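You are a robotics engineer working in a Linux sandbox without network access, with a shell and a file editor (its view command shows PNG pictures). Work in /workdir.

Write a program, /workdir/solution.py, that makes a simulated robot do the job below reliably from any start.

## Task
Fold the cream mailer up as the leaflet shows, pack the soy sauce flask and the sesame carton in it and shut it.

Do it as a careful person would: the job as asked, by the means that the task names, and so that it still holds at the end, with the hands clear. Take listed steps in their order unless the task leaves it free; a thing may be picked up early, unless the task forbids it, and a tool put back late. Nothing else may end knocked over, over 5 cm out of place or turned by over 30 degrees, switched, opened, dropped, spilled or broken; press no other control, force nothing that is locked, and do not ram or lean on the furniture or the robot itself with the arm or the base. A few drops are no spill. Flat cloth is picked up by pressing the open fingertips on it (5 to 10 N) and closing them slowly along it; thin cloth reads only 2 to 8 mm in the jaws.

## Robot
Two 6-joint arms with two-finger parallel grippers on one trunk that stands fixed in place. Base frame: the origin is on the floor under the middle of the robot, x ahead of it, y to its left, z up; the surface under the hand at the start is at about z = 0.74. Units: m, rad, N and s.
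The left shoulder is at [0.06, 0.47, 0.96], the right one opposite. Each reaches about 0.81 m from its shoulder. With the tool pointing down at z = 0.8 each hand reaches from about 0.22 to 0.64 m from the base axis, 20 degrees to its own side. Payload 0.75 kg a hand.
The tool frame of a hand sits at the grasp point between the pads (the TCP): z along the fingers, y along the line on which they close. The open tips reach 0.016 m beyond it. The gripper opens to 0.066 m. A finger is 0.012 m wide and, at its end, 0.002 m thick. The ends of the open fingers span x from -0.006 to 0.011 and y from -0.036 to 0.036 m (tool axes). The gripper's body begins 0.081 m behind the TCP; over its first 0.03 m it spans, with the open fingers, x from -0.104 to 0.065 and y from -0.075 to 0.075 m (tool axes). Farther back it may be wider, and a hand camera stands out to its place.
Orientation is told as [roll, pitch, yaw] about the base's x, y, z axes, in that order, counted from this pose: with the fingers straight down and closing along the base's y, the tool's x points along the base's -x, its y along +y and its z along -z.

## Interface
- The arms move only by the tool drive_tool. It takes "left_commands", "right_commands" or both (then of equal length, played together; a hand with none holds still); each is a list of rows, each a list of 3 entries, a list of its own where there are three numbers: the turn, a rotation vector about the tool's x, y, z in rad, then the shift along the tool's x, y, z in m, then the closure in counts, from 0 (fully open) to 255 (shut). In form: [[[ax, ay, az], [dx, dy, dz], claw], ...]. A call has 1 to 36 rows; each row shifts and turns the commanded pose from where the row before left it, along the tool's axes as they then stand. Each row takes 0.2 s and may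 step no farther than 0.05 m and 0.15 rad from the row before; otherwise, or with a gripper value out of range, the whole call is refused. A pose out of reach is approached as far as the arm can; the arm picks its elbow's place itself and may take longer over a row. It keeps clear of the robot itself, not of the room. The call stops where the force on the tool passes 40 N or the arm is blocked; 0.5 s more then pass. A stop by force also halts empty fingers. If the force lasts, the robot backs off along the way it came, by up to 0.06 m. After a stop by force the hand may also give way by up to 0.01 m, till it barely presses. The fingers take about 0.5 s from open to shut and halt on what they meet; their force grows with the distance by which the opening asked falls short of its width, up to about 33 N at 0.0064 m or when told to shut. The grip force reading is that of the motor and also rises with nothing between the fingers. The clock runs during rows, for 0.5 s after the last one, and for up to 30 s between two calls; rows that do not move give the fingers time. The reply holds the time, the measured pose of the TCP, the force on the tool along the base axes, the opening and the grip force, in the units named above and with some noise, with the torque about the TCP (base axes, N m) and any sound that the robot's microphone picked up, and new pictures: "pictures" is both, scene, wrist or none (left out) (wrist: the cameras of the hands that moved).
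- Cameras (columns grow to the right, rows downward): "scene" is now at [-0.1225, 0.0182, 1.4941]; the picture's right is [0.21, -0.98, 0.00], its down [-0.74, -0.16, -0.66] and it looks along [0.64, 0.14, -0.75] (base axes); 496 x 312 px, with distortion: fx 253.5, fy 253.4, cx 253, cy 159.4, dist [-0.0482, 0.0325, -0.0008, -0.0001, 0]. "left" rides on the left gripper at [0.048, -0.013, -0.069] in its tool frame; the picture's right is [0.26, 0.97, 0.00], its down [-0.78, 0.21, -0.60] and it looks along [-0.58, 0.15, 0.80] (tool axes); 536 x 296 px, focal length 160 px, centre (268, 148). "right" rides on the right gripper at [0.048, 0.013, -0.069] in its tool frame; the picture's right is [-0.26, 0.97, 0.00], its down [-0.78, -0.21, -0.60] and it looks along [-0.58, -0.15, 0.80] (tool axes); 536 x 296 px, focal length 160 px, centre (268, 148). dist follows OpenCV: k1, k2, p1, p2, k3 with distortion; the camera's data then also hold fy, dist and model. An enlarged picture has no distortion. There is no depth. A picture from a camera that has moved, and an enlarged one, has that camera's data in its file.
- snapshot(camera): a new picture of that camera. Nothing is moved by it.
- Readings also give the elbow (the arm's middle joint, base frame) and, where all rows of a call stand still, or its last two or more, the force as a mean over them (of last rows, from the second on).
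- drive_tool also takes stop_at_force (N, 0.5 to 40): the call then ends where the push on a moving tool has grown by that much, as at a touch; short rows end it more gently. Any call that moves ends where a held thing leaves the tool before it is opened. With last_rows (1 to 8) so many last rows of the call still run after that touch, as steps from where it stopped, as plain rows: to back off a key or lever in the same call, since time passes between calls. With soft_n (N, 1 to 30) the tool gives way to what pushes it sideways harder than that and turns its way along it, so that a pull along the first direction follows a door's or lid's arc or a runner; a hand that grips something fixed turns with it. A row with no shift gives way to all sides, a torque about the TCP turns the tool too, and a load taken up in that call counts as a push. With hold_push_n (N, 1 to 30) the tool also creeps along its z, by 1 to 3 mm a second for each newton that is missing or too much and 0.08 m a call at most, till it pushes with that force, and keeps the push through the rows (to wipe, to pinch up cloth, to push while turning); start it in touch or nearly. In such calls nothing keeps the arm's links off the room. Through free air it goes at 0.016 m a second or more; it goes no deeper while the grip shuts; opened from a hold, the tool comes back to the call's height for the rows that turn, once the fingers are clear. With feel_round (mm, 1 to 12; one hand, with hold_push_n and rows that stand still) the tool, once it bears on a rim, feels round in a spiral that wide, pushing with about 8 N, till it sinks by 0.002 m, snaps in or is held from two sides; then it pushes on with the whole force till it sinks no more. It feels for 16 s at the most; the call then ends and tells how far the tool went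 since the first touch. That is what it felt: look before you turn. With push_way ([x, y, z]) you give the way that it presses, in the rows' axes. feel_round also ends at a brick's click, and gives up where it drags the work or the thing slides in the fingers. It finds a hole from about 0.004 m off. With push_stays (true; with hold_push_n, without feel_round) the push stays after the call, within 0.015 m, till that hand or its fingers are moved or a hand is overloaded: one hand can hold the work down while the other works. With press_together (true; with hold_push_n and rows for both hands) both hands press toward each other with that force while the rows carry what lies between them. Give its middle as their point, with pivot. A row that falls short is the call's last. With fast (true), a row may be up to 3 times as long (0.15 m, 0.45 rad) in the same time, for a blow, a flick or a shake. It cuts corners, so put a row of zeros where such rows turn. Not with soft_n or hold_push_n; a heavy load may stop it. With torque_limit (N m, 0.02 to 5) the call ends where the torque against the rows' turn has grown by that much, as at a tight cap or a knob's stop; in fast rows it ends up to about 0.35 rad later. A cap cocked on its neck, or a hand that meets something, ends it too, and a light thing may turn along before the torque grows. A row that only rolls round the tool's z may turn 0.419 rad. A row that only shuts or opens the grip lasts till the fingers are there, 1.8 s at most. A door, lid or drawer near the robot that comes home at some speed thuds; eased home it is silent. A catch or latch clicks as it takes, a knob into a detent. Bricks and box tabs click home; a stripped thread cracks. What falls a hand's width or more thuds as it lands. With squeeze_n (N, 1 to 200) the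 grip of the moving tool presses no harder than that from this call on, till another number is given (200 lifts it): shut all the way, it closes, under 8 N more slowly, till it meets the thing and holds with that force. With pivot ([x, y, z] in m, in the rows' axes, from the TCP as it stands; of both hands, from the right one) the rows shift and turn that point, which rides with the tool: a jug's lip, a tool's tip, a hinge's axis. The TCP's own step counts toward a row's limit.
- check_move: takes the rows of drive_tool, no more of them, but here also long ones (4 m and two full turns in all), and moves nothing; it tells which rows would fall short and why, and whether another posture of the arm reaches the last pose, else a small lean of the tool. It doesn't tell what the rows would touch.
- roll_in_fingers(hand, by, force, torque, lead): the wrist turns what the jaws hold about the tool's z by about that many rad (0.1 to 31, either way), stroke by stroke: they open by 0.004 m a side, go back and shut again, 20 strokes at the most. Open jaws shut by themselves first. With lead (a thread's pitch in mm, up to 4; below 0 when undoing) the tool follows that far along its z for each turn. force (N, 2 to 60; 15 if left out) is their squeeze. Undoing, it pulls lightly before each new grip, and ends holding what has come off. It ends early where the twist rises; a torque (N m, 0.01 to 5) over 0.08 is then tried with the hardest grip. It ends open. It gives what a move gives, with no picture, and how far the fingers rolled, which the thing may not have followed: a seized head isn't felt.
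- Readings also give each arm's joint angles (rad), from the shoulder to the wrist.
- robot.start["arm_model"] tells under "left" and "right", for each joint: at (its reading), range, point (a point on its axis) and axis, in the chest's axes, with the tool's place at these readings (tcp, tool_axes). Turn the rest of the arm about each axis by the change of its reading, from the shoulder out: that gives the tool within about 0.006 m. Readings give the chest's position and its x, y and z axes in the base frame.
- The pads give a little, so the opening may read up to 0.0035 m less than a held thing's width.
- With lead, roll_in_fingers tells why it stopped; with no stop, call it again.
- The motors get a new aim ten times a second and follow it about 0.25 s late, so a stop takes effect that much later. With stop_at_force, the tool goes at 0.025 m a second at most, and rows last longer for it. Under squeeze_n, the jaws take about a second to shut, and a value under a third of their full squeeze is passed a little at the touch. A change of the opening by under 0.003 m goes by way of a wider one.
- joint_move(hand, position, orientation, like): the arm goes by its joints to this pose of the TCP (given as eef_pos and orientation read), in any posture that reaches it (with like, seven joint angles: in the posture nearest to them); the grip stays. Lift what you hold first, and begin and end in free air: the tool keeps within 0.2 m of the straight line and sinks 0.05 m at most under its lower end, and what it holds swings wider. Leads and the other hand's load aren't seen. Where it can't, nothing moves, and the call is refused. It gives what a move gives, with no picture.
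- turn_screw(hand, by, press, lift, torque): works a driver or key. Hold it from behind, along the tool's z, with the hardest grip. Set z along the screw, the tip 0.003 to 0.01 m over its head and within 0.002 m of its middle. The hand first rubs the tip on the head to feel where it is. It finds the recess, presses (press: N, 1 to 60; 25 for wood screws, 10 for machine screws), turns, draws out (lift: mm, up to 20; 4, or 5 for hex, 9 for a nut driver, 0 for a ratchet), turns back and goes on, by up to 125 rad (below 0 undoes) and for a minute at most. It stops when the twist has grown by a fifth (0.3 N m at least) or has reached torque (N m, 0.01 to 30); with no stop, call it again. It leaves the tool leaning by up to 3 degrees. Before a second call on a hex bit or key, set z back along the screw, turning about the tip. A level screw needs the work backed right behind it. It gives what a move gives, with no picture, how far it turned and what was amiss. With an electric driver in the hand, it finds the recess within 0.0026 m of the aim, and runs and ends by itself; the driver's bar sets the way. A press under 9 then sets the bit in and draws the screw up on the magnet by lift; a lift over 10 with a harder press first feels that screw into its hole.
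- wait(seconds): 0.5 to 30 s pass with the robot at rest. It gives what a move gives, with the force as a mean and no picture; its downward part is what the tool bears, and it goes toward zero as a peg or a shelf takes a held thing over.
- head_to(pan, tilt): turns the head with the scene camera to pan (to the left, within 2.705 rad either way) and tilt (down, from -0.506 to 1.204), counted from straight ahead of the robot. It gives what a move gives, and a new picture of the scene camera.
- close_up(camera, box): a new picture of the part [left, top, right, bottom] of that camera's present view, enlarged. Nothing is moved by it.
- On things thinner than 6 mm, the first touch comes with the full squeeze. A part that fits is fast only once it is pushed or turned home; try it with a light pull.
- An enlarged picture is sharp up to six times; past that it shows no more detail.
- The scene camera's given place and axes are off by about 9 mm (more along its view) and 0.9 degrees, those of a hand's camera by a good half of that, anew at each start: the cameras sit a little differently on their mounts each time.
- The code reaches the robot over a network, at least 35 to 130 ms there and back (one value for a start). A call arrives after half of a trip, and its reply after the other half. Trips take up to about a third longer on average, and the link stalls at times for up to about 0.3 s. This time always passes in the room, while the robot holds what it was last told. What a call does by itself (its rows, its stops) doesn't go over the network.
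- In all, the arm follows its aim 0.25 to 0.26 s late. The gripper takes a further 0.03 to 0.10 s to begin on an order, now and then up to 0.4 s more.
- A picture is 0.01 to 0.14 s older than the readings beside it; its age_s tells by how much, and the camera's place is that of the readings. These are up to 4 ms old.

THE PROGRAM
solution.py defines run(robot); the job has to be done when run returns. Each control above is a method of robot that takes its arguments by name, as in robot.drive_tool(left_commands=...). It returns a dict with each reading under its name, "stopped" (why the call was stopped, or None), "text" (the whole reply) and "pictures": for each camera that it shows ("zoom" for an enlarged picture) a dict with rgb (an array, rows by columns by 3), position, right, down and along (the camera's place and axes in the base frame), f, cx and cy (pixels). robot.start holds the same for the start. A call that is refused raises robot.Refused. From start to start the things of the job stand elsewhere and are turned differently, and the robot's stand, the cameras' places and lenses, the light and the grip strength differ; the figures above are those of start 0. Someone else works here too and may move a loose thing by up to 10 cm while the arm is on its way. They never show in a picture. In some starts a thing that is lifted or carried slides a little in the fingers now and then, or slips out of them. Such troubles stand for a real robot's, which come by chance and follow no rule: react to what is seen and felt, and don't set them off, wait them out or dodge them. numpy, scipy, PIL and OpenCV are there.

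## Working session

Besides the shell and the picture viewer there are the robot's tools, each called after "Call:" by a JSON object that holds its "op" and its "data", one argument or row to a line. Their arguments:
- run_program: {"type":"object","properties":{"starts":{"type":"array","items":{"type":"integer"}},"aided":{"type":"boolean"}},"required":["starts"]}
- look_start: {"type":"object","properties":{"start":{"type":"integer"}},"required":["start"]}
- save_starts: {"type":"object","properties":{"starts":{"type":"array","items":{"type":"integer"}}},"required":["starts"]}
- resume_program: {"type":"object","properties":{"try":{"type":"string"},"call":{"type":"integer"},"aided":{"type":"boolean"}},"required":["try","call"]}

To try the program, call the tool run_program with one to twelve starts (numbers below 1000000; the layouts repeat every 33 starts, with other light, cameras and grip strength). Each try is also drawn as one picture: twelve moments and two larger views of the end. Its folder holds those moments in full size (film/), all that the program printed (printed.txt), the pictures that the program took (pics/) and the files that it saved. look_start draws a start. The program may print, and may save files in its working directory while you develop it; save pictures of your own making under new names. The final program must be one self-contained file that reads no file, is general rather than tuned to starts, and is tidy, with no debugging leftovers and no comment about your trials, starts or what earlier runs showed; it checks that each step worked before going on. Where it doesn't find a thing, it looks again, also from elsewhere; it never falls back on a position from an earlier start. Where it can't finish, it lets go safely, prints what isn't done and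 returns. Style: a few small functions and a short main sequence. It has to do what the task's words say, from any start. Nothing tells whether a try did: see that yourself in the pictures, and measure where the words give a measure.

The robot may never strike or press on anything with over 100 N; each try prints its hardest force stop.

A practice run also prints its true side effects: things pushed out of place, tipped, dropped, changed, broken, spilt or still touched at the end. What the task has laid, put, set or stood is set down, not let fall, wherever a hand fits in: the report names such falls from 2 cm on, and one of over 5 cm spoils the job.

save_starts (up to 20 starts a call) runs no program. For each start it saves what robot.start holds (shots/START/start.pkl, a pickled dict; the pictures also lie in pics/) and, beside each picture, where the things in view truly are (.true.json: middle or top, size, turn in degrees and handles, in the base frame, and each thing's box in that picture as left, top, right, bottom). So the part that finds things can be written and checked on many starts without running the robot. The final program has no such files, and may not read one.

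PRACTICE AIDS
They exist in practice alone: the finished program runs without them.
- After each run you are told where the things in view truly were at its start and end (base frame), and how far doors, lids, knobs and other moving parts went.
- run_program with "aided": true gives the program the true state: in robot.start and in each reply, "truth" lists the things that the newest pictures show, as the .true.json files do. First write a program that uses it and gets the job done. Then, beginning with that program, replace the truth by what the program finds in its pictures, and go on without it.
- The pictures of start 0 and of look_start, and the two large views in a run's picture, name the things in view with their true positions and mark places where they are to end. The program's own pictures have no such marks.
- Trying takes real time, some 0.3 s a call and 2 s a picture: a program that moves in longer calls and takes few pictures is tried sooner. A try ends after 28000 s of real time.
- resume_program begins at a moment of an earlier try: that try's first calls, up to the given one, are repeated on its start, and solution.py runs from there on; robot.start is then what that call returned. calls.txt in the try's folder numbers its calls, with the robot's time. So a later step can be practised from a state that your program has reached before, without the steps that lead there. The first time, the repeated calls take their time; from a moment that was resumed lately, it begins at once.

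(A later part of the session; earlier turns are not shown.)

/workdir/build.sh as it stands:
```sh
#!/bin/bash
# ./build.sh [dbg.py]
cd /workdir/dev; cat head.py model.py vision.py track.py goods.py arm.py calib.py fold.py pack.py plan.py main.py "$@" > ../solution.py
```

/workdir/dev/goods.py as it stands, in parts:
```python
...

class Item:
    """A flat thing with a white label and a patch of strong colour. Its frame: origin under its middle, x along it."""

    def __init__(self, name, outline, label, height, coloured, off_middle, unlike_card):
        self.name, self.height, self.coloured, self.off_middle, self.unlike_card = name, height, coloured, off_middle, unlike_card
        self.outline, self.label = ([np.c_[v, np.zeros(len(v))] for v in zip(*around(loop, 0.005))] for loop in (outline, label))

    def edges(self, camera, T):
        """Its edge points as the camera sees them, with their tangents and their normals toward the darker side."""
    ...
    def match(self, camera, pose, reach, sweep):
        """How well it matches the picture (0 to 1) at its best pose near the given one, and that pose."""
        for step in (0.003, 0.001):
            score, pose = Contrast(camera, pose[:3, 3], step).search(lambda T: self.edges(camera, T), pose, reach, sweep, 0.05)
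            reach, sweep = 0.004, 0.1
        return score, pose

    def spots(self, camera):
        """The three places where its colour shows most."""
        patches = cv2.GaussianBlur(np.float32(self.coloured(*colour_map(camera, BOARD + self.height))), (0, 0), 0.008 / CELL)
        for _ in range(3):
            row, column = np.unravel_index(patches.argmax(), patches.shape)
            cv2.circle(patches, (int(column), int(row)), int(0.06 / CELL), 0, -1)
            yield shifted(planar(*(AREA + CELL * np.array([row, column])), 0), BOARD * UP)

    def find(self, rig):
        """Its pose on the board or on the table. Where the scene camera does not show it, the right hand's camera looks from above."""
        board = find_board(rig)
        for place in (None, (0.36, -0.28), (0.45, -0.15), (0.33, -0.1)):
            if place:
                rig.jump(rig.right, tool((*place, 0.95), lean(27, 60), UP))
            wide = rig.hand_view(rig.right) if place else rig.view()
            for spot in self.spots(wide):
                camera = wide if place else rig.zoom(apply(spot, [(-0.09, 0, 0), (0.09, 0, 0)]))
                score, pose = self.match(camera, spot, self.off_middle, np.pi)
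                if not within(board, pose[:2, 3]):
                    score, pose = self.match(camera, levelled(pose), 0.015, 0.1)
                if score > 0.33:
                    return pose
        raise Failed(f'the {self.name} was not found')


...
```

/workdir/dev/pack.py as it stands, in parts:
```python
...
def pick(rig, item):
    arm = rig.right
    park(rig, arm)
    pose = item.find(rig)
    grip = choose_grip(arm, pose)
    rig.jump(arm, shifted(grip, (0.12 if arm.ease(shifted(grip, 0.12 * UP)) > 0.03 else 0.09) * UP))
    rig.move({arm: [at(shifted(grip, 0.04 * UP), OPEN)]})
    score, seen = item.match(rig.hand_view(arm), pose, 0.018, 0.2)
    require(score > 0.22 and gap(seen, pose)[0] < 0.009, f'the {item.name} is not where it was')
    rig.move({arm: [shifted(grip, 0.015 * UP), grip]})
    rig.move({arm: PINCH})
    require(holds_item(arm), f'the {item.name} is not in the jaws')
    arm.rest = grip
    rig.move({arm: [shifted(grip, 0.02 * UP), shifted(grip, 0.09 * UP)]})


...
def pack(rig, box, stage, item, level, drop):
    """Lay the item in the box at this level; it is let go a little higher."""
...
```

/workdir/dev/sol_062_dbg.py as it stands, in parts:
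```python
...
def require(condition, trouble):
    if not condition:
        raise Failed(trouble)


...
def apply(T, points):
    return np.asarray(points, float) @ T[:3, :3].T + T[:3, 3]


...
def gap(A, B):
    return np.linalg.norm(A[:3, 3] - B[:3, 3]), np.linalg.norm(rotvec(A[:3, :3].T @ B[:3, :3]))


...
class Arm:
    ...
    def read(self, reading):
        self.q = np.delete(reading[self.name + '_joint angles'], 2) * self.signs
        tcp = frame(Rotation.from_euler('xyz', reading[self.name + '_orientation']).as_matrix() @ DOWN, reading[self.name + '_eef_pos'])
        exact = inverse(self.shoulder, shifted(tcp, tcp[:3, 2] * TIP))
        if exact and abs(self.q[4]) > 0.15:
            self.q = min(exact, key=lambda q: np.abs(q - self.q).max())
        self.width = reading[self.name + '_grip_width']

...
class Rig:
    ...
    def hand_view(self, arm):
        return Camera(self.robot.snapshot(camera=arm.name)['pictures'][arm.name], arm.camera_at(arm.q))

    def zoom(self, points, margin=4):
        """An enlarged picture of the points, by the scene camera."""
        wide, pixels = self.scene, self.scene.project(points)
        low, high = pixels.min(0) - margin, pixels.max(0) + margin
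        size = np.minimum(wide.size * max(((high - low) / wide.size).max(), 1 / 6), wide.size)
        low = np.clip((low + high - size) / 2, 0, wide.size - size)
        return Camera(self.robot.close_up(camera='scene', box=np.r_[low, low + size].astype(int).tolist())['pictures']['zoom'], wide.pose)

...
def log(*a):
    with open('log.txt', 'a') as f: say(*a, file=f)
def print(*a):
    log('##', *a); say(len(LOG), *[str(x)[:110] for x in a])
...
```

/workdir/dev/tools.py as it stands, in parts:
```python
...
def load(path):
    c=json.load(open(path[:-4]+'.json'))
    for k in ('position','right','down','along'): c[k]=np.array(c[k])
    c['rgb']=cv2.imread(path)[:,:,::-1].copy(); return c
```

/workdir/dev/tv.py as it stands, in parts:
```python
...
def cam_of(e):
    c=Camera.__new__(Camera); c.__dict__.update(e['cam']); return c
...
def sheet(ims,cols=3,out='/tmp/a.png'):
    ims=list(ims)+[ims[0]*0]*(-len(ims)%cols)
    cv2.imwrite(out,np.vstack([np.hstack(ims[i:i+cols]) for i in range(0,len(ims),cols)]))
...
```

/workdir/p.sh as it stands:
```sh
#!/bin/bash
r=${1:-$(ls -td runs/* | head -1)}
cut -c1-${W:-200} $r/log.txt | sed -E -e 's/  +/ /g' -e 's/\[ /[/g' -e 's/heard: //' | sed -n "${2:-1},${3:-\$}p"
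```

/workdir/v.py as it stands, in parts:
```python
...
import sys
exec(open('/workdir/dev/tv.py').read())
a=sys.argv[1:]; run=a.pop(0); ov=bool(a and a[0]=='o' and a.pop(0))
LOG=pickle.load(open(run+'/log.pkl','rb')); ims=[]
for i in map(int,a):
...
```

```bash
cd /workdir && python3 - <<'E'
s=open('dev/goods.py').read()
s=s.replace('''    def spots(self, camera):''','''    def lies_at(self, camera, pose):
        score, seen = self.match(camera, pose, 0.018, 0.2)
        return score > 0.26 and gap(seen, pose)[0] < 0.009

    def spots(self, camera):''')
s=s.replace("rig.zoom(apply(spot, [(-0.09, 0, 0), (0.09, 0, 0)]))","close_view(rig, spot)")
s=s.replace('''class Item:''','''def close_view(rig, pose):
    return rig.zoom(apply(pose, [(-0.09, 0, 0), (0.09, 0, 0)]))


class Item:''')
open('dev/goods.py','w').write(s)
s=open('dev/pack.py').read()
s=s.replace('''    score, seen = item.match(rig.hand_view(arm), pose, 0.018, 0.2)
    require(score > 0.22 and gap(seen, pose)[0] < 0.009, f'the {item.name} is not where it was')
''','''    require(item.lies_at(rig.hand_view(arm), pose) or item.lies_at(close_view(rig, pose), pose), f'the {item.name} is not where it was')
''')
open('dev/pack.py','w').write(s)
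E
./build.sh dbg.py
```

```text
(no output)
```

Call:
{"op": "run_program", "data": {
  "starts": [1000,1001,1002,1004,1006,1007,1009,1027]
}}

```text
start 1000: the program ran to its end; ended at 572 s after 287 calls; force stops 1, the hardest at 40 N; side effects: none; picture: runs/065_start1000/film.png
truly, at the start (base frame, m): cream mailer middle [0.368, 0.177, 0.741], turned -80.0 degrees; soy sauce flask middle [0.444, -0.21, 0.759], turned -160.0 degrees; cream mailer inside top [0.372, 0.178, 0.743], turned -80.0 degrees; sesame carton middle [0.362, -0.239, 0.758], turned -167.0 degrees; yellow board middle [0.402, -0.221, 0.744], turned -163.0 degrees; cream mailer right inner wall middle [0.403, -0.025, 0.741], turned to 0.0 degrees (shut 90.0, open 0.0); cream mailer back wall middle [0.459, 0.193, 0.741], turned to -0.0 degrees (shut 90.0, open 0.0); cream mailer front wall middle [0.277, 0.161, 0.741], turned to 0.0 degrees (shut 90.0, open 0.0); cream mailer right wall top middle [0.397, 0.011, 0.741], turned to 0.0 degrees (shut 90.0, open 0.0); cream mailer left outer wall middle [0.345, 0.307, 0.741], turned to -0.0 degrees (shut 90.0, open 0.0); cream mailer right outer wall middle [0.391, 0.047, 0.741], turned to -0.0 degrees (shut 90.0, open 0.0); cream mailer right front ear middle [0.299, 0.042, 0.741], turned to -0.0 degrees (shut 90.0, open 0.0); cream mailer left back ear middle [0.436, 0.312, 0.741], turned to 0.0 degrees (shut 90.0, open 0.0); cream mailer right back ear middle [0.479, 0.073, 0.741], turned to 0.0 degrees (shut 90.0, open 0.0); cream mailer left front ear middle [0.257, 0.28, 0.741], turned to -0.0 degrees (shut 90.0, open 0.0); cream mailer left wall top middle [0.338, 0.343, 0.741], turned to 0.0 degrees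 (shut 90.0, open 0.0)
truly, at the end (base frame, m): cream mailer middle [0.314, 0.116, 0.741], turned -78.0 degrees; soy sauce flask middle [0.317, 0.11, 0.754], turned -168.0 degrees; cream mailer inside top [0.318, 0.117, 0.743], turned -78.0 degrees; cream mailer left wall top middle [0.294, 0.209, 0.809], turned to 84.2 degrees (shut 90.0, open 0.0); cream mailer left outer wall middle [0.294, 0.212, 0.775], turned to 89.6 degrees (shut 90.0, open 0.0); cream mailer left inner wall middle [0.295, 0.205, 0.776], turned to 95.2 degrees (shut 90.0, open 0.0); cream mailer left front ear middle [0.26, 0.202, 0.776], turned to 89.5 degrees (shut 90.0, open 0.0); yellow board middle [0.402, -0.221, 0.744], turned -163.0 degrees; cream mailer lid middle [0.314, 0.116, 0.806], turned to 91.2 degrees (shut 90.0, open 0.0); cream mailer back wall middle [0.371, 0.128, 0.775], turned to 91.1 degrees (shut 90.0, open 0.0); cream mailer tuck flap middle [0.259, 0.104, 0.774], turned to 88.3 degrees (shut 90.0, open 0.0); cream mailer front wall middle [0.253, 0.103, 0.775], turned to 84.9 degrees (shut 90.0, open 0.0)
truly, parts that move: cream mailer right inner wall turns from 90 (shut) to 0 (open) degrees: 0 at the start, 0 to 109.6 on the way, 87.7 at the end; cream mailer back wall turns from 90 (shut) to 0 (open) degrees: -0 at the start, -0 to 147.1 on the way, 91.1 at the end; cream mailer front wall turns from 90 (shut) to 0 (open) degrees: 0 at the start, 0 to 147 on the way, 84.9 at the end; cream mailer right wall top turns from 90 (shut) to 0 (open) degrees: 0 at the start, -0.5 to 98.6 on the way, 91.7 at the end; cream mailer left outer wall turns from 90 (shut) to 0 (open) degrees: -0 at the start, -0 to 90.3 on the way, 89.6 at the end; cream mailer right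 outer wall turns from 90 (shut) to 0 (open) degrees: -0 at the start, -0.1 to 90.4 on the way, 89.6 at the end; cream mailer right front ear turns from 90 (shut) to 0 (open) degrees: -0 at the start, -25 to 146.6 on the way, 89.5 at the end; cream mailer left back ear turns from 90 (shut) to 0 (open) degrees: 0 at the start, -25.2 to 154.2 on the way, 89.5 at the end
7 raise_wall: a move was stopped: stopped in row 6 (left hand): the force on the tool passed its limit at 40 N (

start 1001: the program ran to its end; ended at 570 s after 283 calls; force stops 0; side effects: none; picture: runs/065_start1001/film.png
truly, at the start (base frame, m): cream mailer middle [0.345, 0.142, 0.741], turned -69.0 degrees; soy sauce flask middle [0.33, -0.306, 0.759], turned 91.0 degrees; cream mailer inside top [0.349, 0.144, 0.743], turned -69.0 degrees; sesame carton middle [0.329, -0.22, 0.758], turned 84.0 degrees; cream mailer front wall middle [0.259, 0.11, 0.741], turned to 0.0 degrees (shut 90.0, open 0.0); yellow board middle [0.332, -0.264, 0.744], turned 88.0 degrees; cream mailer back wall middle [0.432, 0.175, 0.741], turned to -0.0 degrees (shut 90.0, open 0.0); cream mailer right outer wall middle [0.392, 0.019, 0.741], turned to -0.0 degrees (shut 90.0, open 0.0); cream mailer right front ear middle [0.303, -0.003, 0.741], turned to -0.0 degrees (shut 90.0, open 0.0); cream mailer right inner wall middle [0.418, -0.05, 0.741], turned to 0.0 degrees (shut 90.0, open 0.0); cream mailer left outer wall middle [0.299, 0.266, 0.741], turned to -0.0 degrees (shut 90.0, open 0.0); cream mailer left front ear middle [0.217, 0.223, 0.741], turned to -0.0 degrees (shut 90.0, open 0.0); cream mailer right wall top middle [0.405, -0.016, 0.741], turned to 0.0 degrees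 (shut 90.0, open 0.0); cream mailer right back ear middle [0.474, 0.061, 0.741], turned to 0.0 degrees (shut 90.0, open 0.0); cream mailer left back ear middle [0.388, 0.288, 0.741], turned to 0.0 degrees (shut 90.0, open 0.0); cream mailer left wall top middle [0.286, 0.3, 0.741], turned to 0.0 degrees (shut 90.0, open 0.0)
truly, at the end (base frame, m): cream mailer middle [0.353, 0.109, 0.741], turned -76.0 degrees; soy sauce flask middle [0.357, 0.102, 0.754], turned 13.0 degrees; cream mailer inside top [0.357, 0.11, 0.743], turned -76.0 degrees; sesame carton middle [0.358, 0.106, 0.775], turned 14.0 degrees; cream mailer left wall top middle [0.329, 0.201, 0.809], turned to 83.7 degrees (shut 90.0, open 0.0); yellow board middle [0.332, -0.264, 0.744], turned 88.0 degrees; cream mailer left outer wall middle [0.328, 0.204, 0.775], turned to 89.6 degrees (shut 90.0, open 0.0); cream mailer left inner wall middle [0.33, 0.197, 0.776], turned to 95.6 degrees (shut 90.0, open 0.0); cream mailer left lid wing middle [0.333, 0.189, 0.782], turned to 101.2 degrees (shut 90.0, open 0.0); cream mailer left front ear middle [0.295, 0.192, 0.776], turned to 89.5 degrees (shut 90.0, open 0.0); cream mailer lid middle [0.353, 0.109, 0.806], turned to 91.2 degrees (shut 90.0, open 0.0); cream mailer back wall middle [0.409, 0.123, 0.775], turned to 91.1 degrees (shut 90.0, open 0.0); cream mailer tuck flap middle [0.298, 0.095, 0.774], turned to 88.3 degrees (shut 90.0, open 0.0); cream mailer front wall middle [0.293, 0.094, 0.775], turned to 84.9 degrees (shut 90.0, open 0.0)
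truly, parts that move: cream mailer front wall turns from 90 (shut) to 0 (open) degrees: 0 at the start, -0.5 to 147.5 on the way, 84.9 at the end; cream mailer back wall turns from 90 (shut) to 0 (open) degrees: -0 at the start, -0.2 to 146.9 on the way, 91.1 at the end; cream mailer right outer wall turns from 90 (shut) to 0 (open) degrees: -0 at the start, -0.3 to 90.4 on the way, 89.6 at the end; cream mailer right front ear turns from 90 (shut) to 0 (open) degrees: -0 at the start, -26.5 to 148.1 on the way, 89.5 at the end; cream mailer right inner wall turns from 90 (shut) to 0 (open) degrees: 0 at the start, 0 to 101.6 on the way, 86.2 at the end; cream mailer left outer wall turns from 90 (shut) to 0 (open) degrees: -0 at the start, -0 to 90.3 on the way, 89.6 at the end; cream mailer left front ear turns from 90 (shut) to 0 (open) degrees: -0 at the start, -25.5 to 157.4 on the way, 89.5 at the end; cream mailer right wall top turns from 90 (shut) to 0 (open) degrees: 0 at the start, -0.6 to 95.7 on the way, 93.2 at the end

start 1002: the program ran to its end; ended at 573 s after 283 calls; force stops 0; side effects: none; picture: runs/065_start1002/film.png
truly, at the start (base frame, m): cream mailer middle [0.297, 0.103, 0.741], turned -75.0 degrees; soy sauce flask middle [0.422, -0.269, 0.759], turned -176.0 degrees; cream mailer inside top [0.301, 0.104, 0.743], turned -75.0 degrees; sesame carton middle [0.336, -0.275, 0.758], turned 177.0 degrees; yellow board middle [0.38, -0.269, 0.744], turned -179.0 degrees; cream mailer right inner wall middle [0.352, -0.095, 0.741], turned to 0.0 degrees (shut 90.0, open 0.0); cream mailer right wall top middle [0.342, -0.06, 0.741], turned to 0.0 degrees (shut 90.0, open 0.0); cream mailer right outer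 wall middle [0.332, -0.024, 0.741], turned to -0.0 degrees (shut 90.0, open 0.0); cream mailer front wall middle [0.208, 0.079, 0.741], turned to 0.0 degrees (shut 90.0, open 0.0); cream mailer right front ear middle [0.242, -0.038, 0.741], turned to -0.0 degrees (shut 90.0, open 0.0); cream mailer back wall middle [0.386, 0.128, 0.741], turned to -0.0 degrees (shut 90.0, open 0.0); cream mailer right back ear middle [0.417, 0.011, 0.741], turned to 0.0 degrees (shut 90.0, open 0.0); cream mailer left outer wall middle [0.262, 0.23, 0.741], turned to -0.0 degrees (shut 90.0, open 0.0); cream mailer left front ear middle [0.177, 0.196, 0.741], turned to -0.0 degrees (shut 90.0, open 0.0); cream mailer left back ear middle [0.353, 0.244, 0.741], turned to 0.0 degrees (shut 90.0, open 0.0); cream mailer left wall top middle [0.252, 0.266, 0.741], turned to 0.0 degrees (shut 90.0, open 0.0)
truly, at the end (base frame, m): cream mailer middle [0.335, 0.121, 0.741], turned -75.0 degrees; soy sauce flask middle [0.336, 0.118, 0.754], turned -164.0 degrees; sesame carton middle [0.336, 0.123, 0.775], turned 15.0 degrees; cream mailer left wall top middle [0.31, 0.213, 0.809], turned to 81.0 degrees (shut 90.0, open 0.0); yellow board middle [0.38, -0.269, 0.744], turned -179.0 degrees; cream mailer left outer wall middle [0.309, 0.216, 0.775], turned to 89.7 degrees (shut 90.0, open 0.0); cream mailer left inner wall middle [0.311, 0.209, 0.777], turned to 98.3 degrees (shut 90.0, open 0.0); cream mailer left lid wing middle [0.314, 0.2, 0.782], turned to 101.3 degrees (shut 90.0, open 0.0); cream mailer left front ear middle [0.275, 0.203, 0.776], turned to 89.5 degrees (shut 90.0, open 0.0); cream mailer lid middle [0.335, 0.121, 0.806], turned to 91.2 degrees (shut 90.0,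 open 0.0); cream mailer back wall middle [0.391, 0.136, 0.775], turned to 91.1 degrees (shut 90.0, open 0.0); teal t-shirt middle [0.637, -0.385, 0.781]; cream mailer tuck flap middle [0.28, 0.106, 0.774], turned to 88.3 degrees (shut 90.0, open 0.0); cream mailer front wall middle [0.275, 0.104, 0.775], turned to 84.3 degrees (shut 90.0, open 0.0); washing tub middle [0.645, -0.39, 0.775], turned 0.0 degrees
truly, parts that move: cream mailer right inner wall turns from 90 (shut) to 0 (open) degrees: 0 at the start, 0 to 109.6 on the way, 90.8 at the end; cream mailer right wall top turns from 90 (shut) to 0 (open) degrees: 0 at the start, -0.5 to 89.6 on the way, 88.5 at the end; cream mailer right outer wall turns from 90 (shut) to 0 (open) degrees: -0 at the start, -0.1 to 90.4 on the way, 89.6 at the end; cream mailer front wall turns from 90 (shut) to 0 (open) degrees: 0 at the start, -0.4 to 143.6 on the way, 84.3 at the end; cream mailer right front ear turns from 90 (shut) to 0 (open) degrees: -0 at the start, -16.2 to 146.3 on the way, 89.5 at the end; cream mailer back wall turns from 90 (shut) to 0 (open) degrees: -0 at the start, -0 to 143.7 on the way, 91.1 at the end; cream mailer right back ear turns from 90 (shut) to 0 (open) degrees: 0 at the start, -17.2 to 142 on the way, 89.5 at the end; cream mailer left outer wall turns from 90 (shut) to 0 (open) degrees: -0 at the start, -0 to 90.6 on the way, 89.7 at the end

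start 1004: the program ran to its end; ended at 559 s after 270 calls; force stops 0; side effects: none; picture: runs/065_start1004/film.png
truly, at the start (base frame, m): cream mailer middle [0.274, 0.127, 0.741], turned -110.0 degrees; soy sauce flask middle [0.352, -0.257, 0.759], turned -13.0 degrees; cream mailer inside top [0.278, 0.125, 0.743], turned -110.0 degrees; sesame carton middle [0.437, -0.278, 0.758], turned -20.0 degrees; cream mailer back wall middle [0.361, 0.095, 0.741], turned to -0.0 degrees (shut 90.0, open 0.0); cream mailer lid middle [0.446, 0.063, 0.741], turned to -0.0 degrees (shut 90.0, open 0.0); cream mailer right back ear middle [0.318, -0.019, 0.741], turned to 0.0 degrees (shut 90.0, open 0.0); cream mailer left back ear middle [0.401, 0.209, 0.741], turned to 0.0 degrees (shut 90.0, open 0.0); cream mailer right lid wing middle [0.408, -0.042, 0.741], turned to 0.0 degrees (shut 90.0, open 0.0); cream mailer right outer wall middle [0.228, 0.003, 0.741], turned to -0.0 degrees (shut 90.0, open 0.0); cream mailer left lid wing middle [0.485, 0.168, 0.741], turned to 0.0 degrees (shut 90.0, open 0.0); yellow board middle [0.393, -0.27, 0.744], turned -16.0 degrees; cream mailer left outer wall middle [0.319, 0.251, 0.741], turned to -0.0 degrees (shut 90.0, open 0.0); cream mailer right wall top middle [0.216, -0.032, 0.741], turned to 0.0 degrees (shut 90.0, open 0.0); cream mailer front wall middle [0.187, 0.158, 0.741], turned to 0.0 degrees (shut 90.0, open 0.0); cream mailer tuck flap middle [0.528, 0.033, 0.741], turned to 0.0 degrees (shut 90.0, open 0.0)
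truly, at the end (base frame, m): cream mailer middle [0.355, 0.116, 0.741], turned -77.0 degrees; soy sauce flask middle [0.358, 0.118, 0.754], turned -168.0 degrees; cream mailer inside top [0.359, 0.116, 0.743], turned -77.0 degrees; sesame carton middle [0.36, 0.119, 0.775], turned -167.0 degrees; cream mailer left wall top middle [0.334, 0.208, 0.809], turned to 82.5 degrees (shut 90.0, open 0.0); yellow board middle [0.393, -0.27, 0.744], turned -16.0 degrees; cream mailer left outer wall middle [0.333, 0.211, 0.775], turned to 89.6 degrees (shut 90.0, open 0.0); cream mailer left back ear middle [0.365, 0.215, 0.773], turned to 89.5 degrees (shut 90.0, open 0.0); cream mailer left inner wall middle [0.335, 0.205, 0.776], turned to 96.8 degrees (shut 90.0, open 0.0); cream mailer left front ear middle [0.299, 0.2, 0.776], turned to 89.5 degrees (shut 90.0, open 0.0); cream mailer left lid wing middle [0.338, 0.196, 0.782], turned to 101.4 degrees (shut 90.0, open 0.0); cream mailer lid middle [0.356, 0.116, 0.806], turned to 91.2 degrees (shut 90.0, open 0.0); teal t-shirt middle [0.637, -0.385, 0.781]; cream mailer back wall middle [0.412, 0.129, 0.775], turned to 91.1 degrees (shut 90.0, open 0.0); washing tub middle [0.645, -0.39, 0.775], turned 0.0 degrees; cream mailer tuck flap middle [0.3, 0.103, 0.774], turned to 88.3 degrees (shut 90.0, open 0.0)
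truly, parts that move: cream mailer back wall turns from 90 (shut) to 0 (open) degrees: -0 at the start, -0.1 to 147.1 on the way, 91.1 at the end; cream mailer lid turns from 90 (shut) to 0 (open) degrees: -0 at the start, -2.5 to 91.2 on the way, 91.2 at the end; cream mailer right back ear turns from 90 (shut) to 0 (open) degrees: 0 at the start, -26.3 to 144 on the way, 89.5 at the end; cream mailer left back ear turns from 90 (shut) to 0 (open) degrees: 0 at the start, -25.5 to 151.7 on the way, 89.5 at the end; cream mailer right lid wing turns from 90 (shut) to 0 (open) degrees: 0 at the start, 0 to 172 on the way, 103.2 at the end; cream mailer right outer wall turns from 90 (shut) to 0 (open) degrees: -0 at the start, -0 to 90.4 on the way, 89.6 at the end; cream mailer left lid wing turns from 90 (shut) to 0 (open) degrees: 0 at the start, -17.5 to 172 on the way, 101.4 at the end; cream mailer left outer wall turns from 90 (shut) to 0 (open) degrees: -0 at the start, -0 to 90.3 on the way, 89.6 at the end

start 1006: the program ran to its end; ended at 604 s after 308 calls; force stops 1, the hardest at 40 N; side effects: none; picture: runs/065_start1006/film.png
truly, at the start (base frame, m): cream mailer middle [0.359, 0.13, 0.741], turned -71.0 degrees; soy sauce flask middle [0.403, -0.256, 0.759], turned 170.0 degrees; cream mailer inside top [0.363, 0.131, 0.743], turned -71.0 degrees; sesame carton middle [0.317, -0.24, 0.758], turned 163.0 degrees; yellow board middle [0.361, -0.245, 0.744], turned 167.0 degrees; cream mailer front wall middle [0.272, 0.099, 0.741], turned to 0.0 degrees (shut 90.0, open 0.0); cream mailer right inner wall middle [0.427, -0.064, 0.741], turned to 0.0 degrees (shut 90.0, open 0.0); cream mailer right front ear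 middle [0.313, -0.015, 0.741], turned to -0.0 degrees (shut 90.0, open 0.0); cream mailer left front ear middle [0.233, 0.214, 0.741], turned to -0.0 degrees (shut 90.0, open 0.0); cream mailer right wall top middle [0.415, -0.03, 0.741], turned to 0.0 degrees (shut 90.0, open 0.0); cream mailer right outer wall middle [0.403, 0.005, 0.741], turned to -0.0 degrees (shut 90.0, open 0.0); cream mailer left outer wall middle [0.315, 0.254, 0.741], turned to -0.0 degrees (shut 90.0, open 0.0); cream mailer back wall middle [0.446, 0.16, 0.741], turned to -0.0 degrees (shut 90.0, open 0.0); cream mailer left wall top middle [0.303, 0.289, 0.741], turned to 0.0 degrees (shut 90.0, open 0.0); cream mailer right back ear middle [0.485, 0.045, 0.741], turned to 0.0 degrees (shut 90.0, open 0.0); cream mailer left back ear middle [0.405, 0.274, 0.741], turned to 0.0 degrees (shut 90.0, open 0.0)
truly, at the end (base frame, m): cream mailer middle [0.333, 0.128, 0.741], turned -76.0 degrees; soy sauce flask middle [0.334, 0.129, 0.754], turned 14.0 degrees; cream mailer left wall top middle [0.31, 0.221, 0.809], turned to 81.7 degrees (shut 90.0, open 0.0); cream mailer left outer wall middle [0.309, 0.224, 0.775], turned to 89.6 degrees (shut 90.0, open 0.0); cream mailer left inner wall middle [0.311, 0.217, 0.776], turned to 97.6 degrees (shut 90.0, open 0.0); cream mailer left front ear middle [0.275, 0.212, 0.776], turned to 89.5 degrees (shut 90.0, open 0.0); cream mailer left lid wing middle [0.314, 0.208, 0.782], turned to 101.1 degrees (shut 90.0, open 0.0); yellow board middle [0.361, -0.245, 0.744], turned 167.0 degrees; cream mailer lid middle [0.333, 0.128, 0.806], turned to 91.7 degrees (shut 90.0, open 0.0); cream mailer back wall middle [0.39, 0.142, 0.775], turned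 to 90.6 degrees (shut 90.0, open 0.0); cream mailer tuck flap middle [0.278, 0.115, 0.774], turned to 87.8 degrees (shut 90.0, open 0.0); cream mailer front wall middle [0.273, 0.113, 0.775], turned to 84.8 degrees (shut 90.0, open 0.0)
truly, parts that move: cream mailer front wall turns from 90 (shut) to 0 (open) degrees: 0 at the start, 0 to 143.3 on the way, 84.8 at the end; cream mailer right inner wall turns from 90 (shut) to 0 (open) degrees: 0 at the start, 0 to 109.9 on the way, 87.1 at the end; cream mailer right front ear turns from 90 (shut) to 0 (open) degrees: -0 at the start, -15.8 to 149.6 on the way, 89.5 at the end; cream mailer left front ear turns from 90 (shut) to 0 (open) degrees: -0 at the start, -14.1 to 163.2 on the way, 89.5 at the end; cream mailer right wall top turns from 90 (shut) to 0 (open) degrees: 0 at the start, -0.5 to 95 on the way, 92.3 at the end; cream mailer right outer wall turns from 90 (shut) to 0 (open) degrees: -0 at the start, -0.1 to 90.4 on the way, 89.6 at the end; cream mailer left outer wall turns from 90 (shut) to 0 (open) degrees: -0 at the start, -0 to 90.6 on the way, 89.6 at the end; cream mailer back wall turns from 90 (shut) to 0 (open) degrees: -0 at the start, -0 to 147 on the way, 90.6 at the end
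11 raise_wall: a move was stopped: stopped in row 2 (left hand): the force on the tool passed its limit at 40 N (

start 1007: the program ran to its end; ended at 549 s after 271 calls; force stops 0; side effects: none; picture: runs/065_start1007/film.png
truly, at the start (base frame, m): cream mailer middle [0.361, 0.155, 0.741], turned -63.0 degrees; soy sauce flask middle [0.342, -0.347, 0.759], turned 82.0 degrees; cream mailer inside top [0.365, 0.157, 0.743], turned -63.0 degrees; sesame carton middle [0.356, -0.261, 0.758], turned 75.0 degrees; cream mailer front wall middle [0.279, 0.113, 0.741], turned to 0.0 degrees (shut 90.0, open 0.0); cream mailer right front ear middle [0.336, 0.005, 0.741], turned to -0.0 degrees (shut 90.0, open 0.0); cream mailer right outer wall middle [0.422, 0.037, 0.741], turned to -0.0 degrees (shut 90.0, open 0.0); cream mailer back wall middle [0.444, 0.197, 0.741], turned to -0.0 degrees (shut 90.0, open 0.0); cream mailer left front ear middle [0.225, 0.221, 0.741], turned to -0.0 degrees (shut 90.0, open 0.0); cream mailer left outer wall middle [0.301, 0.272, 0.741], turned to -0.0 degrees (shut 90.0, open 0.0); cream mailer right wall top middle [0.439, 0.005, 0.741], turned to 0.0 degrees (shut 90.0, open 0.0); cream mailer right back ear middle [0.498, 0.089, 0.741], turned to 0.0 degrees (shut 90.0, open 0.0); cream mailer left wall top middle [0.284, 0.305, 0.741], turned to 0.0 degrees (shut 90.0, open 0.0); cream mailer left back ear middle [0.387, 0.304, 0.741], turned to 0.0 degrees (shut 90.0, open 0.0); yellow board middle [0.352, -0.305, 0.744], turned 79.0 degrees; cream mailer right inner wall middle [0.455, -0.028, 0.741], turned to 0.0 degrees (shut 90.0, open 0.0)
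truly, at the end (base frame, m): cream mailer middle [0.348, 0.119, 0.741], turned -73.0 degrees; soy sauce flask middle [0.35, 0.116, 0.754], turned 16.0 degrees; cream mailer inside top [0.351, 0.12, 0.743], turned -73.0 degrees; sesame carton middle [0.353, 0.118, 0.775], turned 18.0 degrees; cream mailer left wall top middle [0.319, 0.21, 0.809], turned to 83.4 degrees (shut 90.0, open 0.0); yellow board middle [0.352, -0.305, 0.744], turned 79.0 degrees; cream mailer left outer wall middle [0.318, 0.213, 0.775], turned to 89.6 degrees (shut 90.0, open 0.0); cream mailer left inner wall middle [0.32, 0.206, 0.776], turned to 95.9 degrees (shut 90.0, open 0.0); cream mailer left lid wing middle [0.323, 0.201, 0.781], turned to 94.3 degrees (shut 90.0, open 0.0); cream mailer left front ear middle [0.285, 0.199, 0.776], turned to 89.5 degrees (shut 90.0, open 0.0); cream mailer lid middle [0.348, 0.119, 0.806], turned to 91.4 degrees (shut 90.0, open 0.0); cream mailer back wall middle [0.403, 0.136, 0.775], turned to 90.9 degrees (shut 90.0, open 0.0); cream mailer tuck flap middle [0.294, 0.102, 0.774], turned to 88.1 degrees (shut 90.0, open 0.0); cream mailer front wall middle [0.288, 0.101, 0.775], turned to 84.0 degrees (shut 90.0, open 0.0)
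truly, parts that move: cream mailer front wall turns from 90 (shut) to 0 (open) degrees: 0 at the start, -0.6 to 146.4 on the way, 84 at the end; cream mailer right front ear turns from 90 (shut) to 0 (open) degrees: -0 at the start, -23.5 to 148.9 on the way, 89.5 at the end; cream mailer right outer wall turns from 90 (shut) to 0 (open) degrees: -0 at the start, -0.5 to 90.4 on the way, 89.7 at the end; cream mailer back wall turns from 90 (shut) to 0 (open) degrees: -0 at the start, -0 to 146.5 on the way, 90.9 at the end; cream mailer left front ear turns from 90 (shut) to 0 (open) degrees: -0 at the start, -21.6 to 166 on the way, 89.5 at the end; cream mailer left outer wall turns from 90 (shut) to 0 (open) degrees: -0 at the start, -0 to 90.3 on the way, 89.6 at the end; cream mailer right wall top turns from 90 (shut) to 0 (open) degrees: 0 at the start, -0.5 to 93.1 on the way, 80.5 at the end; cream mailer right back ear turns from 90 (shut) to 0 (open) degrees: 0 at the start, -24.6 to 141.9 on the way, 89.5 at the end

start 1009: the program ran to its end; ended at 603 s after 296 calls; force stops 1, the hardest at 40 N; side effects: none; picture: runs/065_start1009/film.png
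truly, at the start (base frame, m): cream mailer middle [0.28, 0.176, 0.741], turned -103.0 degrees; soy sauce flask middle [0.383, -0.254, 0.759], turned 119.0 degrees; cream mailer inside top [0.283, 0.175, 0.743], turned -103.0 degrees; sesame carton middle [0.342, -0.177, 0.758], turned 112.0 degrees; yellow board middle [0.366, -0.214, 0.744], turned 116.0 degrees; cream mailer right inner wall middle [0.234, -0.024, 0.741], turned to 0.0 degrees (shut 90.0, open 0.0); cream mailer right wall top middle [0.242, 0.011, 0.741], turned to 0.0 degrees (shut 90.0, open 0.0); cream mailer right back ear middle [0.342, 0.038, 0.741], turned to 0.0 degrees (shut 90.0, open 0.0); cream mailer back wall middle [0.37, 0.156, 0.741], turned to -0.0 degrees (shut 90.0, open 0.0); cream mailer right lid wing middle [0.434, 0.026, 0.741], turned to 0.0 degrees (shut 90.0, open 0.0); cream mailer right outer wall middle [0.25, 0.047, 0.741], turned to -0.0 degrees (shut 90.0, open 0.0); cream mailer lid middle [0.459, 0.135, 0.741], turned to -0.0 degrees (shut 90.0, open 0.0); cream mailer front wall middle [0.19, 0.196, 0.741], turned to 0.0 degrees (shut 90.0, open 0.0); cream mailer left back ear middle [0.395, 0.274, 0.741], turned to 0.0 degrees (shut 90.0, open 0.0); cream mailer left outer wall middle [0.309, 0.305, 0.741], turned to -0.0 degrees (shut 90.0, open 0.0); cream mailer left lid wing middle [0.484, 0.245, 0.741], turned to 0.0 degrees (shut 90.0, open 0.0)
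truly, at the end (base frame, m): cream mailer middle [0.329, 0.12, 0.741], turned -74.0 degrees; soy sauce flask middle [0.335, 0.115, 0.754], turned 15.0 degrees; cream mailer inside top [0.333, 0.121, 0.743], turned -74.0 degrees; sesame carton middle [0.338, 0.118, 0.775], turned 17.0 degrees; cream mailer left wall top middle [0.302, 0.211, 0.809], turned to 83.8 degrees (shut 90.0, open 0.0); cream mailer left outer wall middle [0.301, 0.214, 0.775], turned to 89.6 degrees (shut 90.0, open 0.0); cream mailer left inner wall middle [0.304, 0.207, 0.776], turned to 95.6 degrees (shut 90.0, open 0.0); cream mailer left lid wing middle [0.307, 0.199, 0.782], turned to 101.3 degrees (shut 90.0, open 0.0); cream mailer left front ear middle [0.268, 0.201, 0.776], turned to 89.5 degrees (shut 90.0, open 0.0); yellow board middle [0.366, -0.214, 0.744], turned 116.0 degrees; cream mailer lid middle [0.329, 0.12, 0.806], turned to 91.2 degrees (shut 90.0, open 0.0); cream mailer back wall middle [0.385, 0.136, 0.775], turned to 91.1 degrees (shut 90.0, open 0.0); cream mailer tuck flap middle [0.275, 0.104, 0.774], turned to 88.4 degrees (shut 90.0, open 0.0); cream mailer front wall middle [0.27, 0.102, 0.775], turned to 85.1 degrees (shut 90.0, open 0.0); teal t-shirt middle [0.637, -0.335, 0.781]
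truly, parts that move: cream mailer right inner wall turns from 90 (shut) to 0 (open) degrees: 0 at the start, 0 to 107.1 on the way, 86.3 at the end; cream mailer right wall top turns from 90 (shut) to 0 (open) degrees: 0 at the start, -0.5 to 98.5 on the way, 93.1 at the end; cream mailer right back ear turns from 90 (shut) to 0 (open) degrees: 0 at the start, -26.4 to 145.7 on the way, 89.5 at the end; cream mailer back wall turns from 90 (shut) to 0 (open) degrees: -0 at the start, -0 to 147.1 on the way, 91.1 at the end; cream mailer right lid wing turns from 90 (shut) to 0 (open) degrees: 0 at the start, 0 to 172 on the way, 103.2 at the end; cream mailer right outer wall turns from 90 (shut) to 0 (open) degrees: -0 at the start, -0.1 to 90.4 on the way, 89.6 at the end; cream mailer lid turns from 90 (shut) to 0 (open) degrees: -0 at the start, -2.5 to 91.2 on the way, 91.2 at the end; cream mailer front wall turns from 90 (shut) to 0 (open) degrees: 0 at the start, 0 to 147.4 on the way, 85.1 at the end
13 raise_wall: a move was stopped: stopped in row 3 (left hand): the force on the tool passed its limit at 40 N (

start 1027: the program ran to its end; ended at 563 s after 271 calls; force stops 0; side effects: none; picture: runs/065_start1027/film.png
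truly, at the start (base frame, m): cream mailer middle [0.374, 0.215, 0.741], turned -72.0 degrees; soy sauce flask middle [0.468, -0.222, 0.759], turned -159.0 degrees; cream mailer inside top [0.378, 0.217, 0.743], turned -72.0 degrees; sesame carton middle [0.387, -0.251, 0.758], turned -166.0 degrees; cream mailer right inner wall middle [0.439, 0.021, 0.741], turned to 0.0 degrees (shut 90.0, open 0.0); cream mailer right front ear middle [0.326, 0.071, 0.741], turned to -0.0 degrees (shut 90.0, open 0.0); cream mailer right wall top middle [0.428, 0.055, 0.741], turned to 0.0 degrees (shut 90.0, open 0.0); yellow board middle [0.427, -0.233, 0.744], turned -162.0 degrees; cream mailer front wall middle [0.287, 0.186, 0.741], turned to 0.0 degrees (shut 90.0, open 0.0); cream mailer right outer wall middle [0.416, 0.09, 0.741], turned to -0.0 degrees (shut 90.0, open 0.0); cream mailer back wall middle [0.462, 0.245, 0.741], turned to -0.0 degrees (shut 90.0, open 0.0); cream mailer right back ear middle [0.499, 0.129, 0.741], turned to 0.0 degrees (shut 90.0, open 0.0); cream mailer left front ear middle [0.249, 0.301, 0.741], turned to -0.0 degrees (shut 90.0, open 0.0); cream mailer left outer wall middle [0.332, 0.34, 0.741], turned to -0.0 degrees (shut 90.0, open 0.0); cream mailer left wall top middle [0.321, 0.375, 0.741], turned to 0.0 degrees (shut 90.0, open 0.0); cream mailer left back ear middle [0.422, 0.359, 0.741], turned to 0.0 degrees (shut 90.0, open 0.0)
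truly, at the end (base frame, m): cream mailer middle [0.34, 0.123, 0.741], turned -75.0 degrees; soy sauce flask middle [0.341, 0.12, 0.754], turned -165.0 degrees; cream mailer inside top [0.343, 0.124, 0.743], turned -75.0 degrees; cream mailer left wall top middle [0.315, 0.215, 0.809], turned to 83.6 degrees (shut 90.0, open 0.0); cream mailer left outer wall middle [0.314, 0.218, 0.775], turned to 89.6 degrees (shut 90.0, open 0.0); cream mailer left inner wall middle [0.316, 0.211, 0.776], turned to 95.7 degrees (shut 90.0, open 0.0); cream mailer left lid wing middle [0.319, 0.202, 0.782], turned to 101.1 degrees (shut 90.0, open 0.0); cream mailer left front ear middle [0.281, 0.205, 0.776], turned to 89.5 degrees (shut 90.0, open 0.0); yellow board middle [0.427, -0.233, 0.744], turned -162.0 degrees; cream mailer lid middle [0.34, 0.123, 0.806], turned to 91.2 degrees (shut 90.0, open 0.0); cream mailer back wall middle [0.396, 0.138, 0.775], turned to 91.1 degrees (shut 90.0, open 0.0); cream mailer tuck flap middle [0.285, 0.108, 0.774], turned to 88.3 degrees (shut 90.0, open 0.0); cream mailer front wall middle [0.28, 0.107, 0.775], turned to 84.7 degrees (shut 90.0, open 0.0)
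truly, parts that move: cream mailer right inner wall turns from 90 (shut) to 0 (open) degrees: 0 at the start, 0 to 108.1 on the way, 97.1 at the end; cream mailer right front ear turns from 90 (shut) to 0 (open) degrees: -0 at the start, -25.4 to 147.5 on the way, 89.5 at the end; cream mailer right wall top turns from 90 (shut) to 0 (open) degrees: 0 at the start, -0.5 to 97.4 on the way, 82.2 at the end; cream mailer front wall turns from 90 (shut) to 0 (open) degrees: 0 at the start, 0 to 147.1 on the way, 84.7 at the end; cream mailer right outer wall turns from 90 (shut) to 0 (open) degrees: -0 at the start, -0.4 to 90.4 on the way, 89.6 at the end; cream mailer back wall turns from 90 (shut) to 0 (open) degrees: -0 at the start, -0.2 to 147.2 on the way, 91.1 at the end; cream mailer right back ear turns from 90 (shut) to 0 (open) degrees: 0 at the start, -26.7 to 143 on the way, 89.5 at the end; cream mailer left front ear turns from 90 (shut) to 0 (open) degrees: -0 at the start, -24.2 to 159.7 on the way, 89.5 at the end
```

```bash
cd /workdir; cp -r dev /tmp/dev_065; for r in runs/065_*; do echo == $r; W=130 ./p.sh $r | grep -E "##|STOP|False|relocate|FAILED" | grep -v "held thing" | grep -v "a move was" | grep -v STOP; W=130 ./p.sh $r | grep -E "bite" | tr '\n' ' '; done; cat > /tmp/k.py <<'E'
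import sys
exec(open('/workdir/dev/tv.py').read())
ims=[]
for r in sys.argv[1:]:
    L=pickle.load(open(r+'/log.pkl','rb'))
    for e in ([e for e in L if 'LOOK shut_lid' in e['label']][0], L[-1]):
        img=cv2.resize(cam_of(e).rgb[...,::-1],(372,234)); cv2.putText(img,r[9:],(3,14),0,0.5,(0,0,255),1); ims.append(img)
sheet(ims[::2]+ims[1::2],len(ims)//2)
E
OMP_NUM_THREADS=1 python3 /tmp/k.py runs/065_start1000 runs/065_start1006 runs/065_start1027
```

```text
== runs/065_start1000
6 FAILED raise_ear:910 72s | L89,122,2 w49.7 
 bite -2.4 True 50.7  bite -2.4 True 49.3 == runs/065_start1001
 bite -2.4 False 47.2
 bite -2.4 True 50.6  bite -2.4 False 47.2  bite -3.1 True 48.9 == runs/065_start1002
 bite -2.4 True 51.0  bite -2.4 True 51.2 == runs/065_start1004
 bite -2.4 True 50.3  bite -2.4 True 49.5 == runs/065_start1006
10 FAILED raise_ear:914 133s | L-94,112,28 w55.3 
 bite -2.4 False 47.4
 bite -3.1 False 47.1
77 relocate 552s | L33,178,158 w51.1 R-35,-87,70 w30.5 fit 0.55 
78 relocate 552s | L33,178,158 w51.1 R-35,-87,70 w30.5 fit 0.66 
 bite -2.4 True 50.1  bite -2.4 False 47.4  bite -3.1 False 47.1 == runs/065_start1007
 bite -2.4 True 48.5  bite -2.4 True 48.8 == runs/065_start1009
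 bite -2.4 False 46.6
12 FAILED raise_ear:911 151s | L-94,126,6 w47.7 
 bite -2.4 True 50.9  bite -2.4 False 46.6  bite -2.4 True 50.7 == runs/065_start1027
 bite -2.4 True 49.9  bite -2.4 True 49.1 
```

View /tmp/a.png

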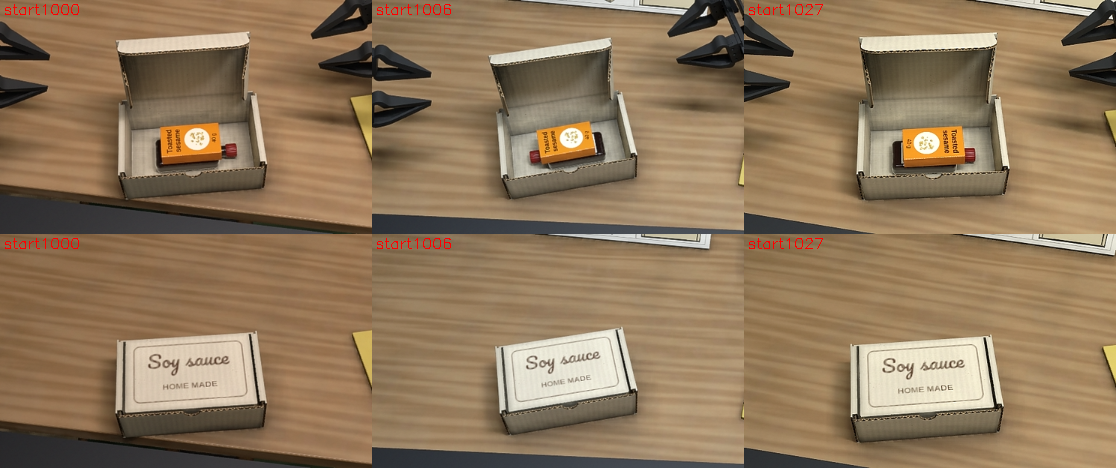

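```bash
cd /workdir && f=$(ls shots/0/pics/*scene*.true.json shots/0/*scene*.true.json 2>/dev/null | head -1); python3 - "$f" <<'E'
import json,sys
d=json.load(open(sys.argv[1])); 
if isinstance(d,dict): print(d.keys()); d=d.get('things',d)
for t in d:
    if any(k in t['name'] for k in ('inside','flask','carton','leaflet')) or t['name']=='cream mailer': print(t)
E
ls pics | head -20; ls runs | head -8
```

```text
dict_keys(['time_s', 'things'])
{'name': 'cream mailer', 'centre': [0.381, 0.134, 0.741], 'size': [0.196, 0.118, 0.003], 'yaw': -63.0, 'tilt': 0, 'foot_top_z': [0.74, 0.743], 'box': [218, 173, 279, 211]}
{'name': 'soy sauce flask', 'centre': [0.408, -0.181, 0.759], 'size': [0.05, 0.119, 0.022], 'yaw': -7.0, 'tilt': 0, 'foot_top_z': [0.748, 0.77], 'box': [321, 188, 357, 209]}
{'name': 'cream mailer inside', 'top': [0.385, 0.136, 0.743], 'size': [0.152, 0.091], 'yaw': -63.0}
{'name': 'sesame carton', 'centre': [0.494, -0.194, 0.758], 'size': [0.052, 0.085, 0.02], 'yaw': -14.0, 'tilt': 0, 'foot_top_z': [0.748, 0.768], 'box': [327, 168, 354, 189]}
002_start0
003_start0
004_start1
005_start1
005_start8
006_start1
007_start1
008_start1
```

```bash
cd /workdir && ls runs/002_start0/pics | head -20; ls runs/003_start0/pics | head
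```

```text
000_left.json
000_left.png
000_right.json
000_right.png
000_scene.json
000_scene.png
003_scene.json
003_scene.png
004_zoom.json
004_zoom.png
005_zoom.json
005_zoom.png
006_zoom.json
006_zoom.png
007_zoom.json
007_zoom.png
008_zoom.json
008_zoom.png
009_zoom.json
009_zoom.png
000_left.json
000_left.png
000_right.json
000_right.png
000_scene.json
000_scene.png
004_zoom.json
004_zoom.png
005_zoom.json
005_zoom.png
```

View /workdir/runs/003_start0/pics/004_zoom.png

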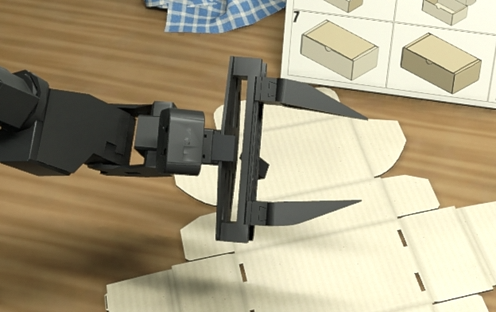

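```bash
cd /workdir && python3 - <<'E'
import cv2,glob,numpy as np
fs=sorted(glob.glob('runs/002_start0/pics/*zoom.png'))[:6]
ims=[cv2.imread(f) for f in fs]; ims=[cv2.resize(i,(400,252)) for i in ims]
cv2.imwrite('/tmp/a.png',np.vstack([np.hstack(ims[:3]),np.hstack(ims[3:6])]))
E
```

```text
(no output)
```

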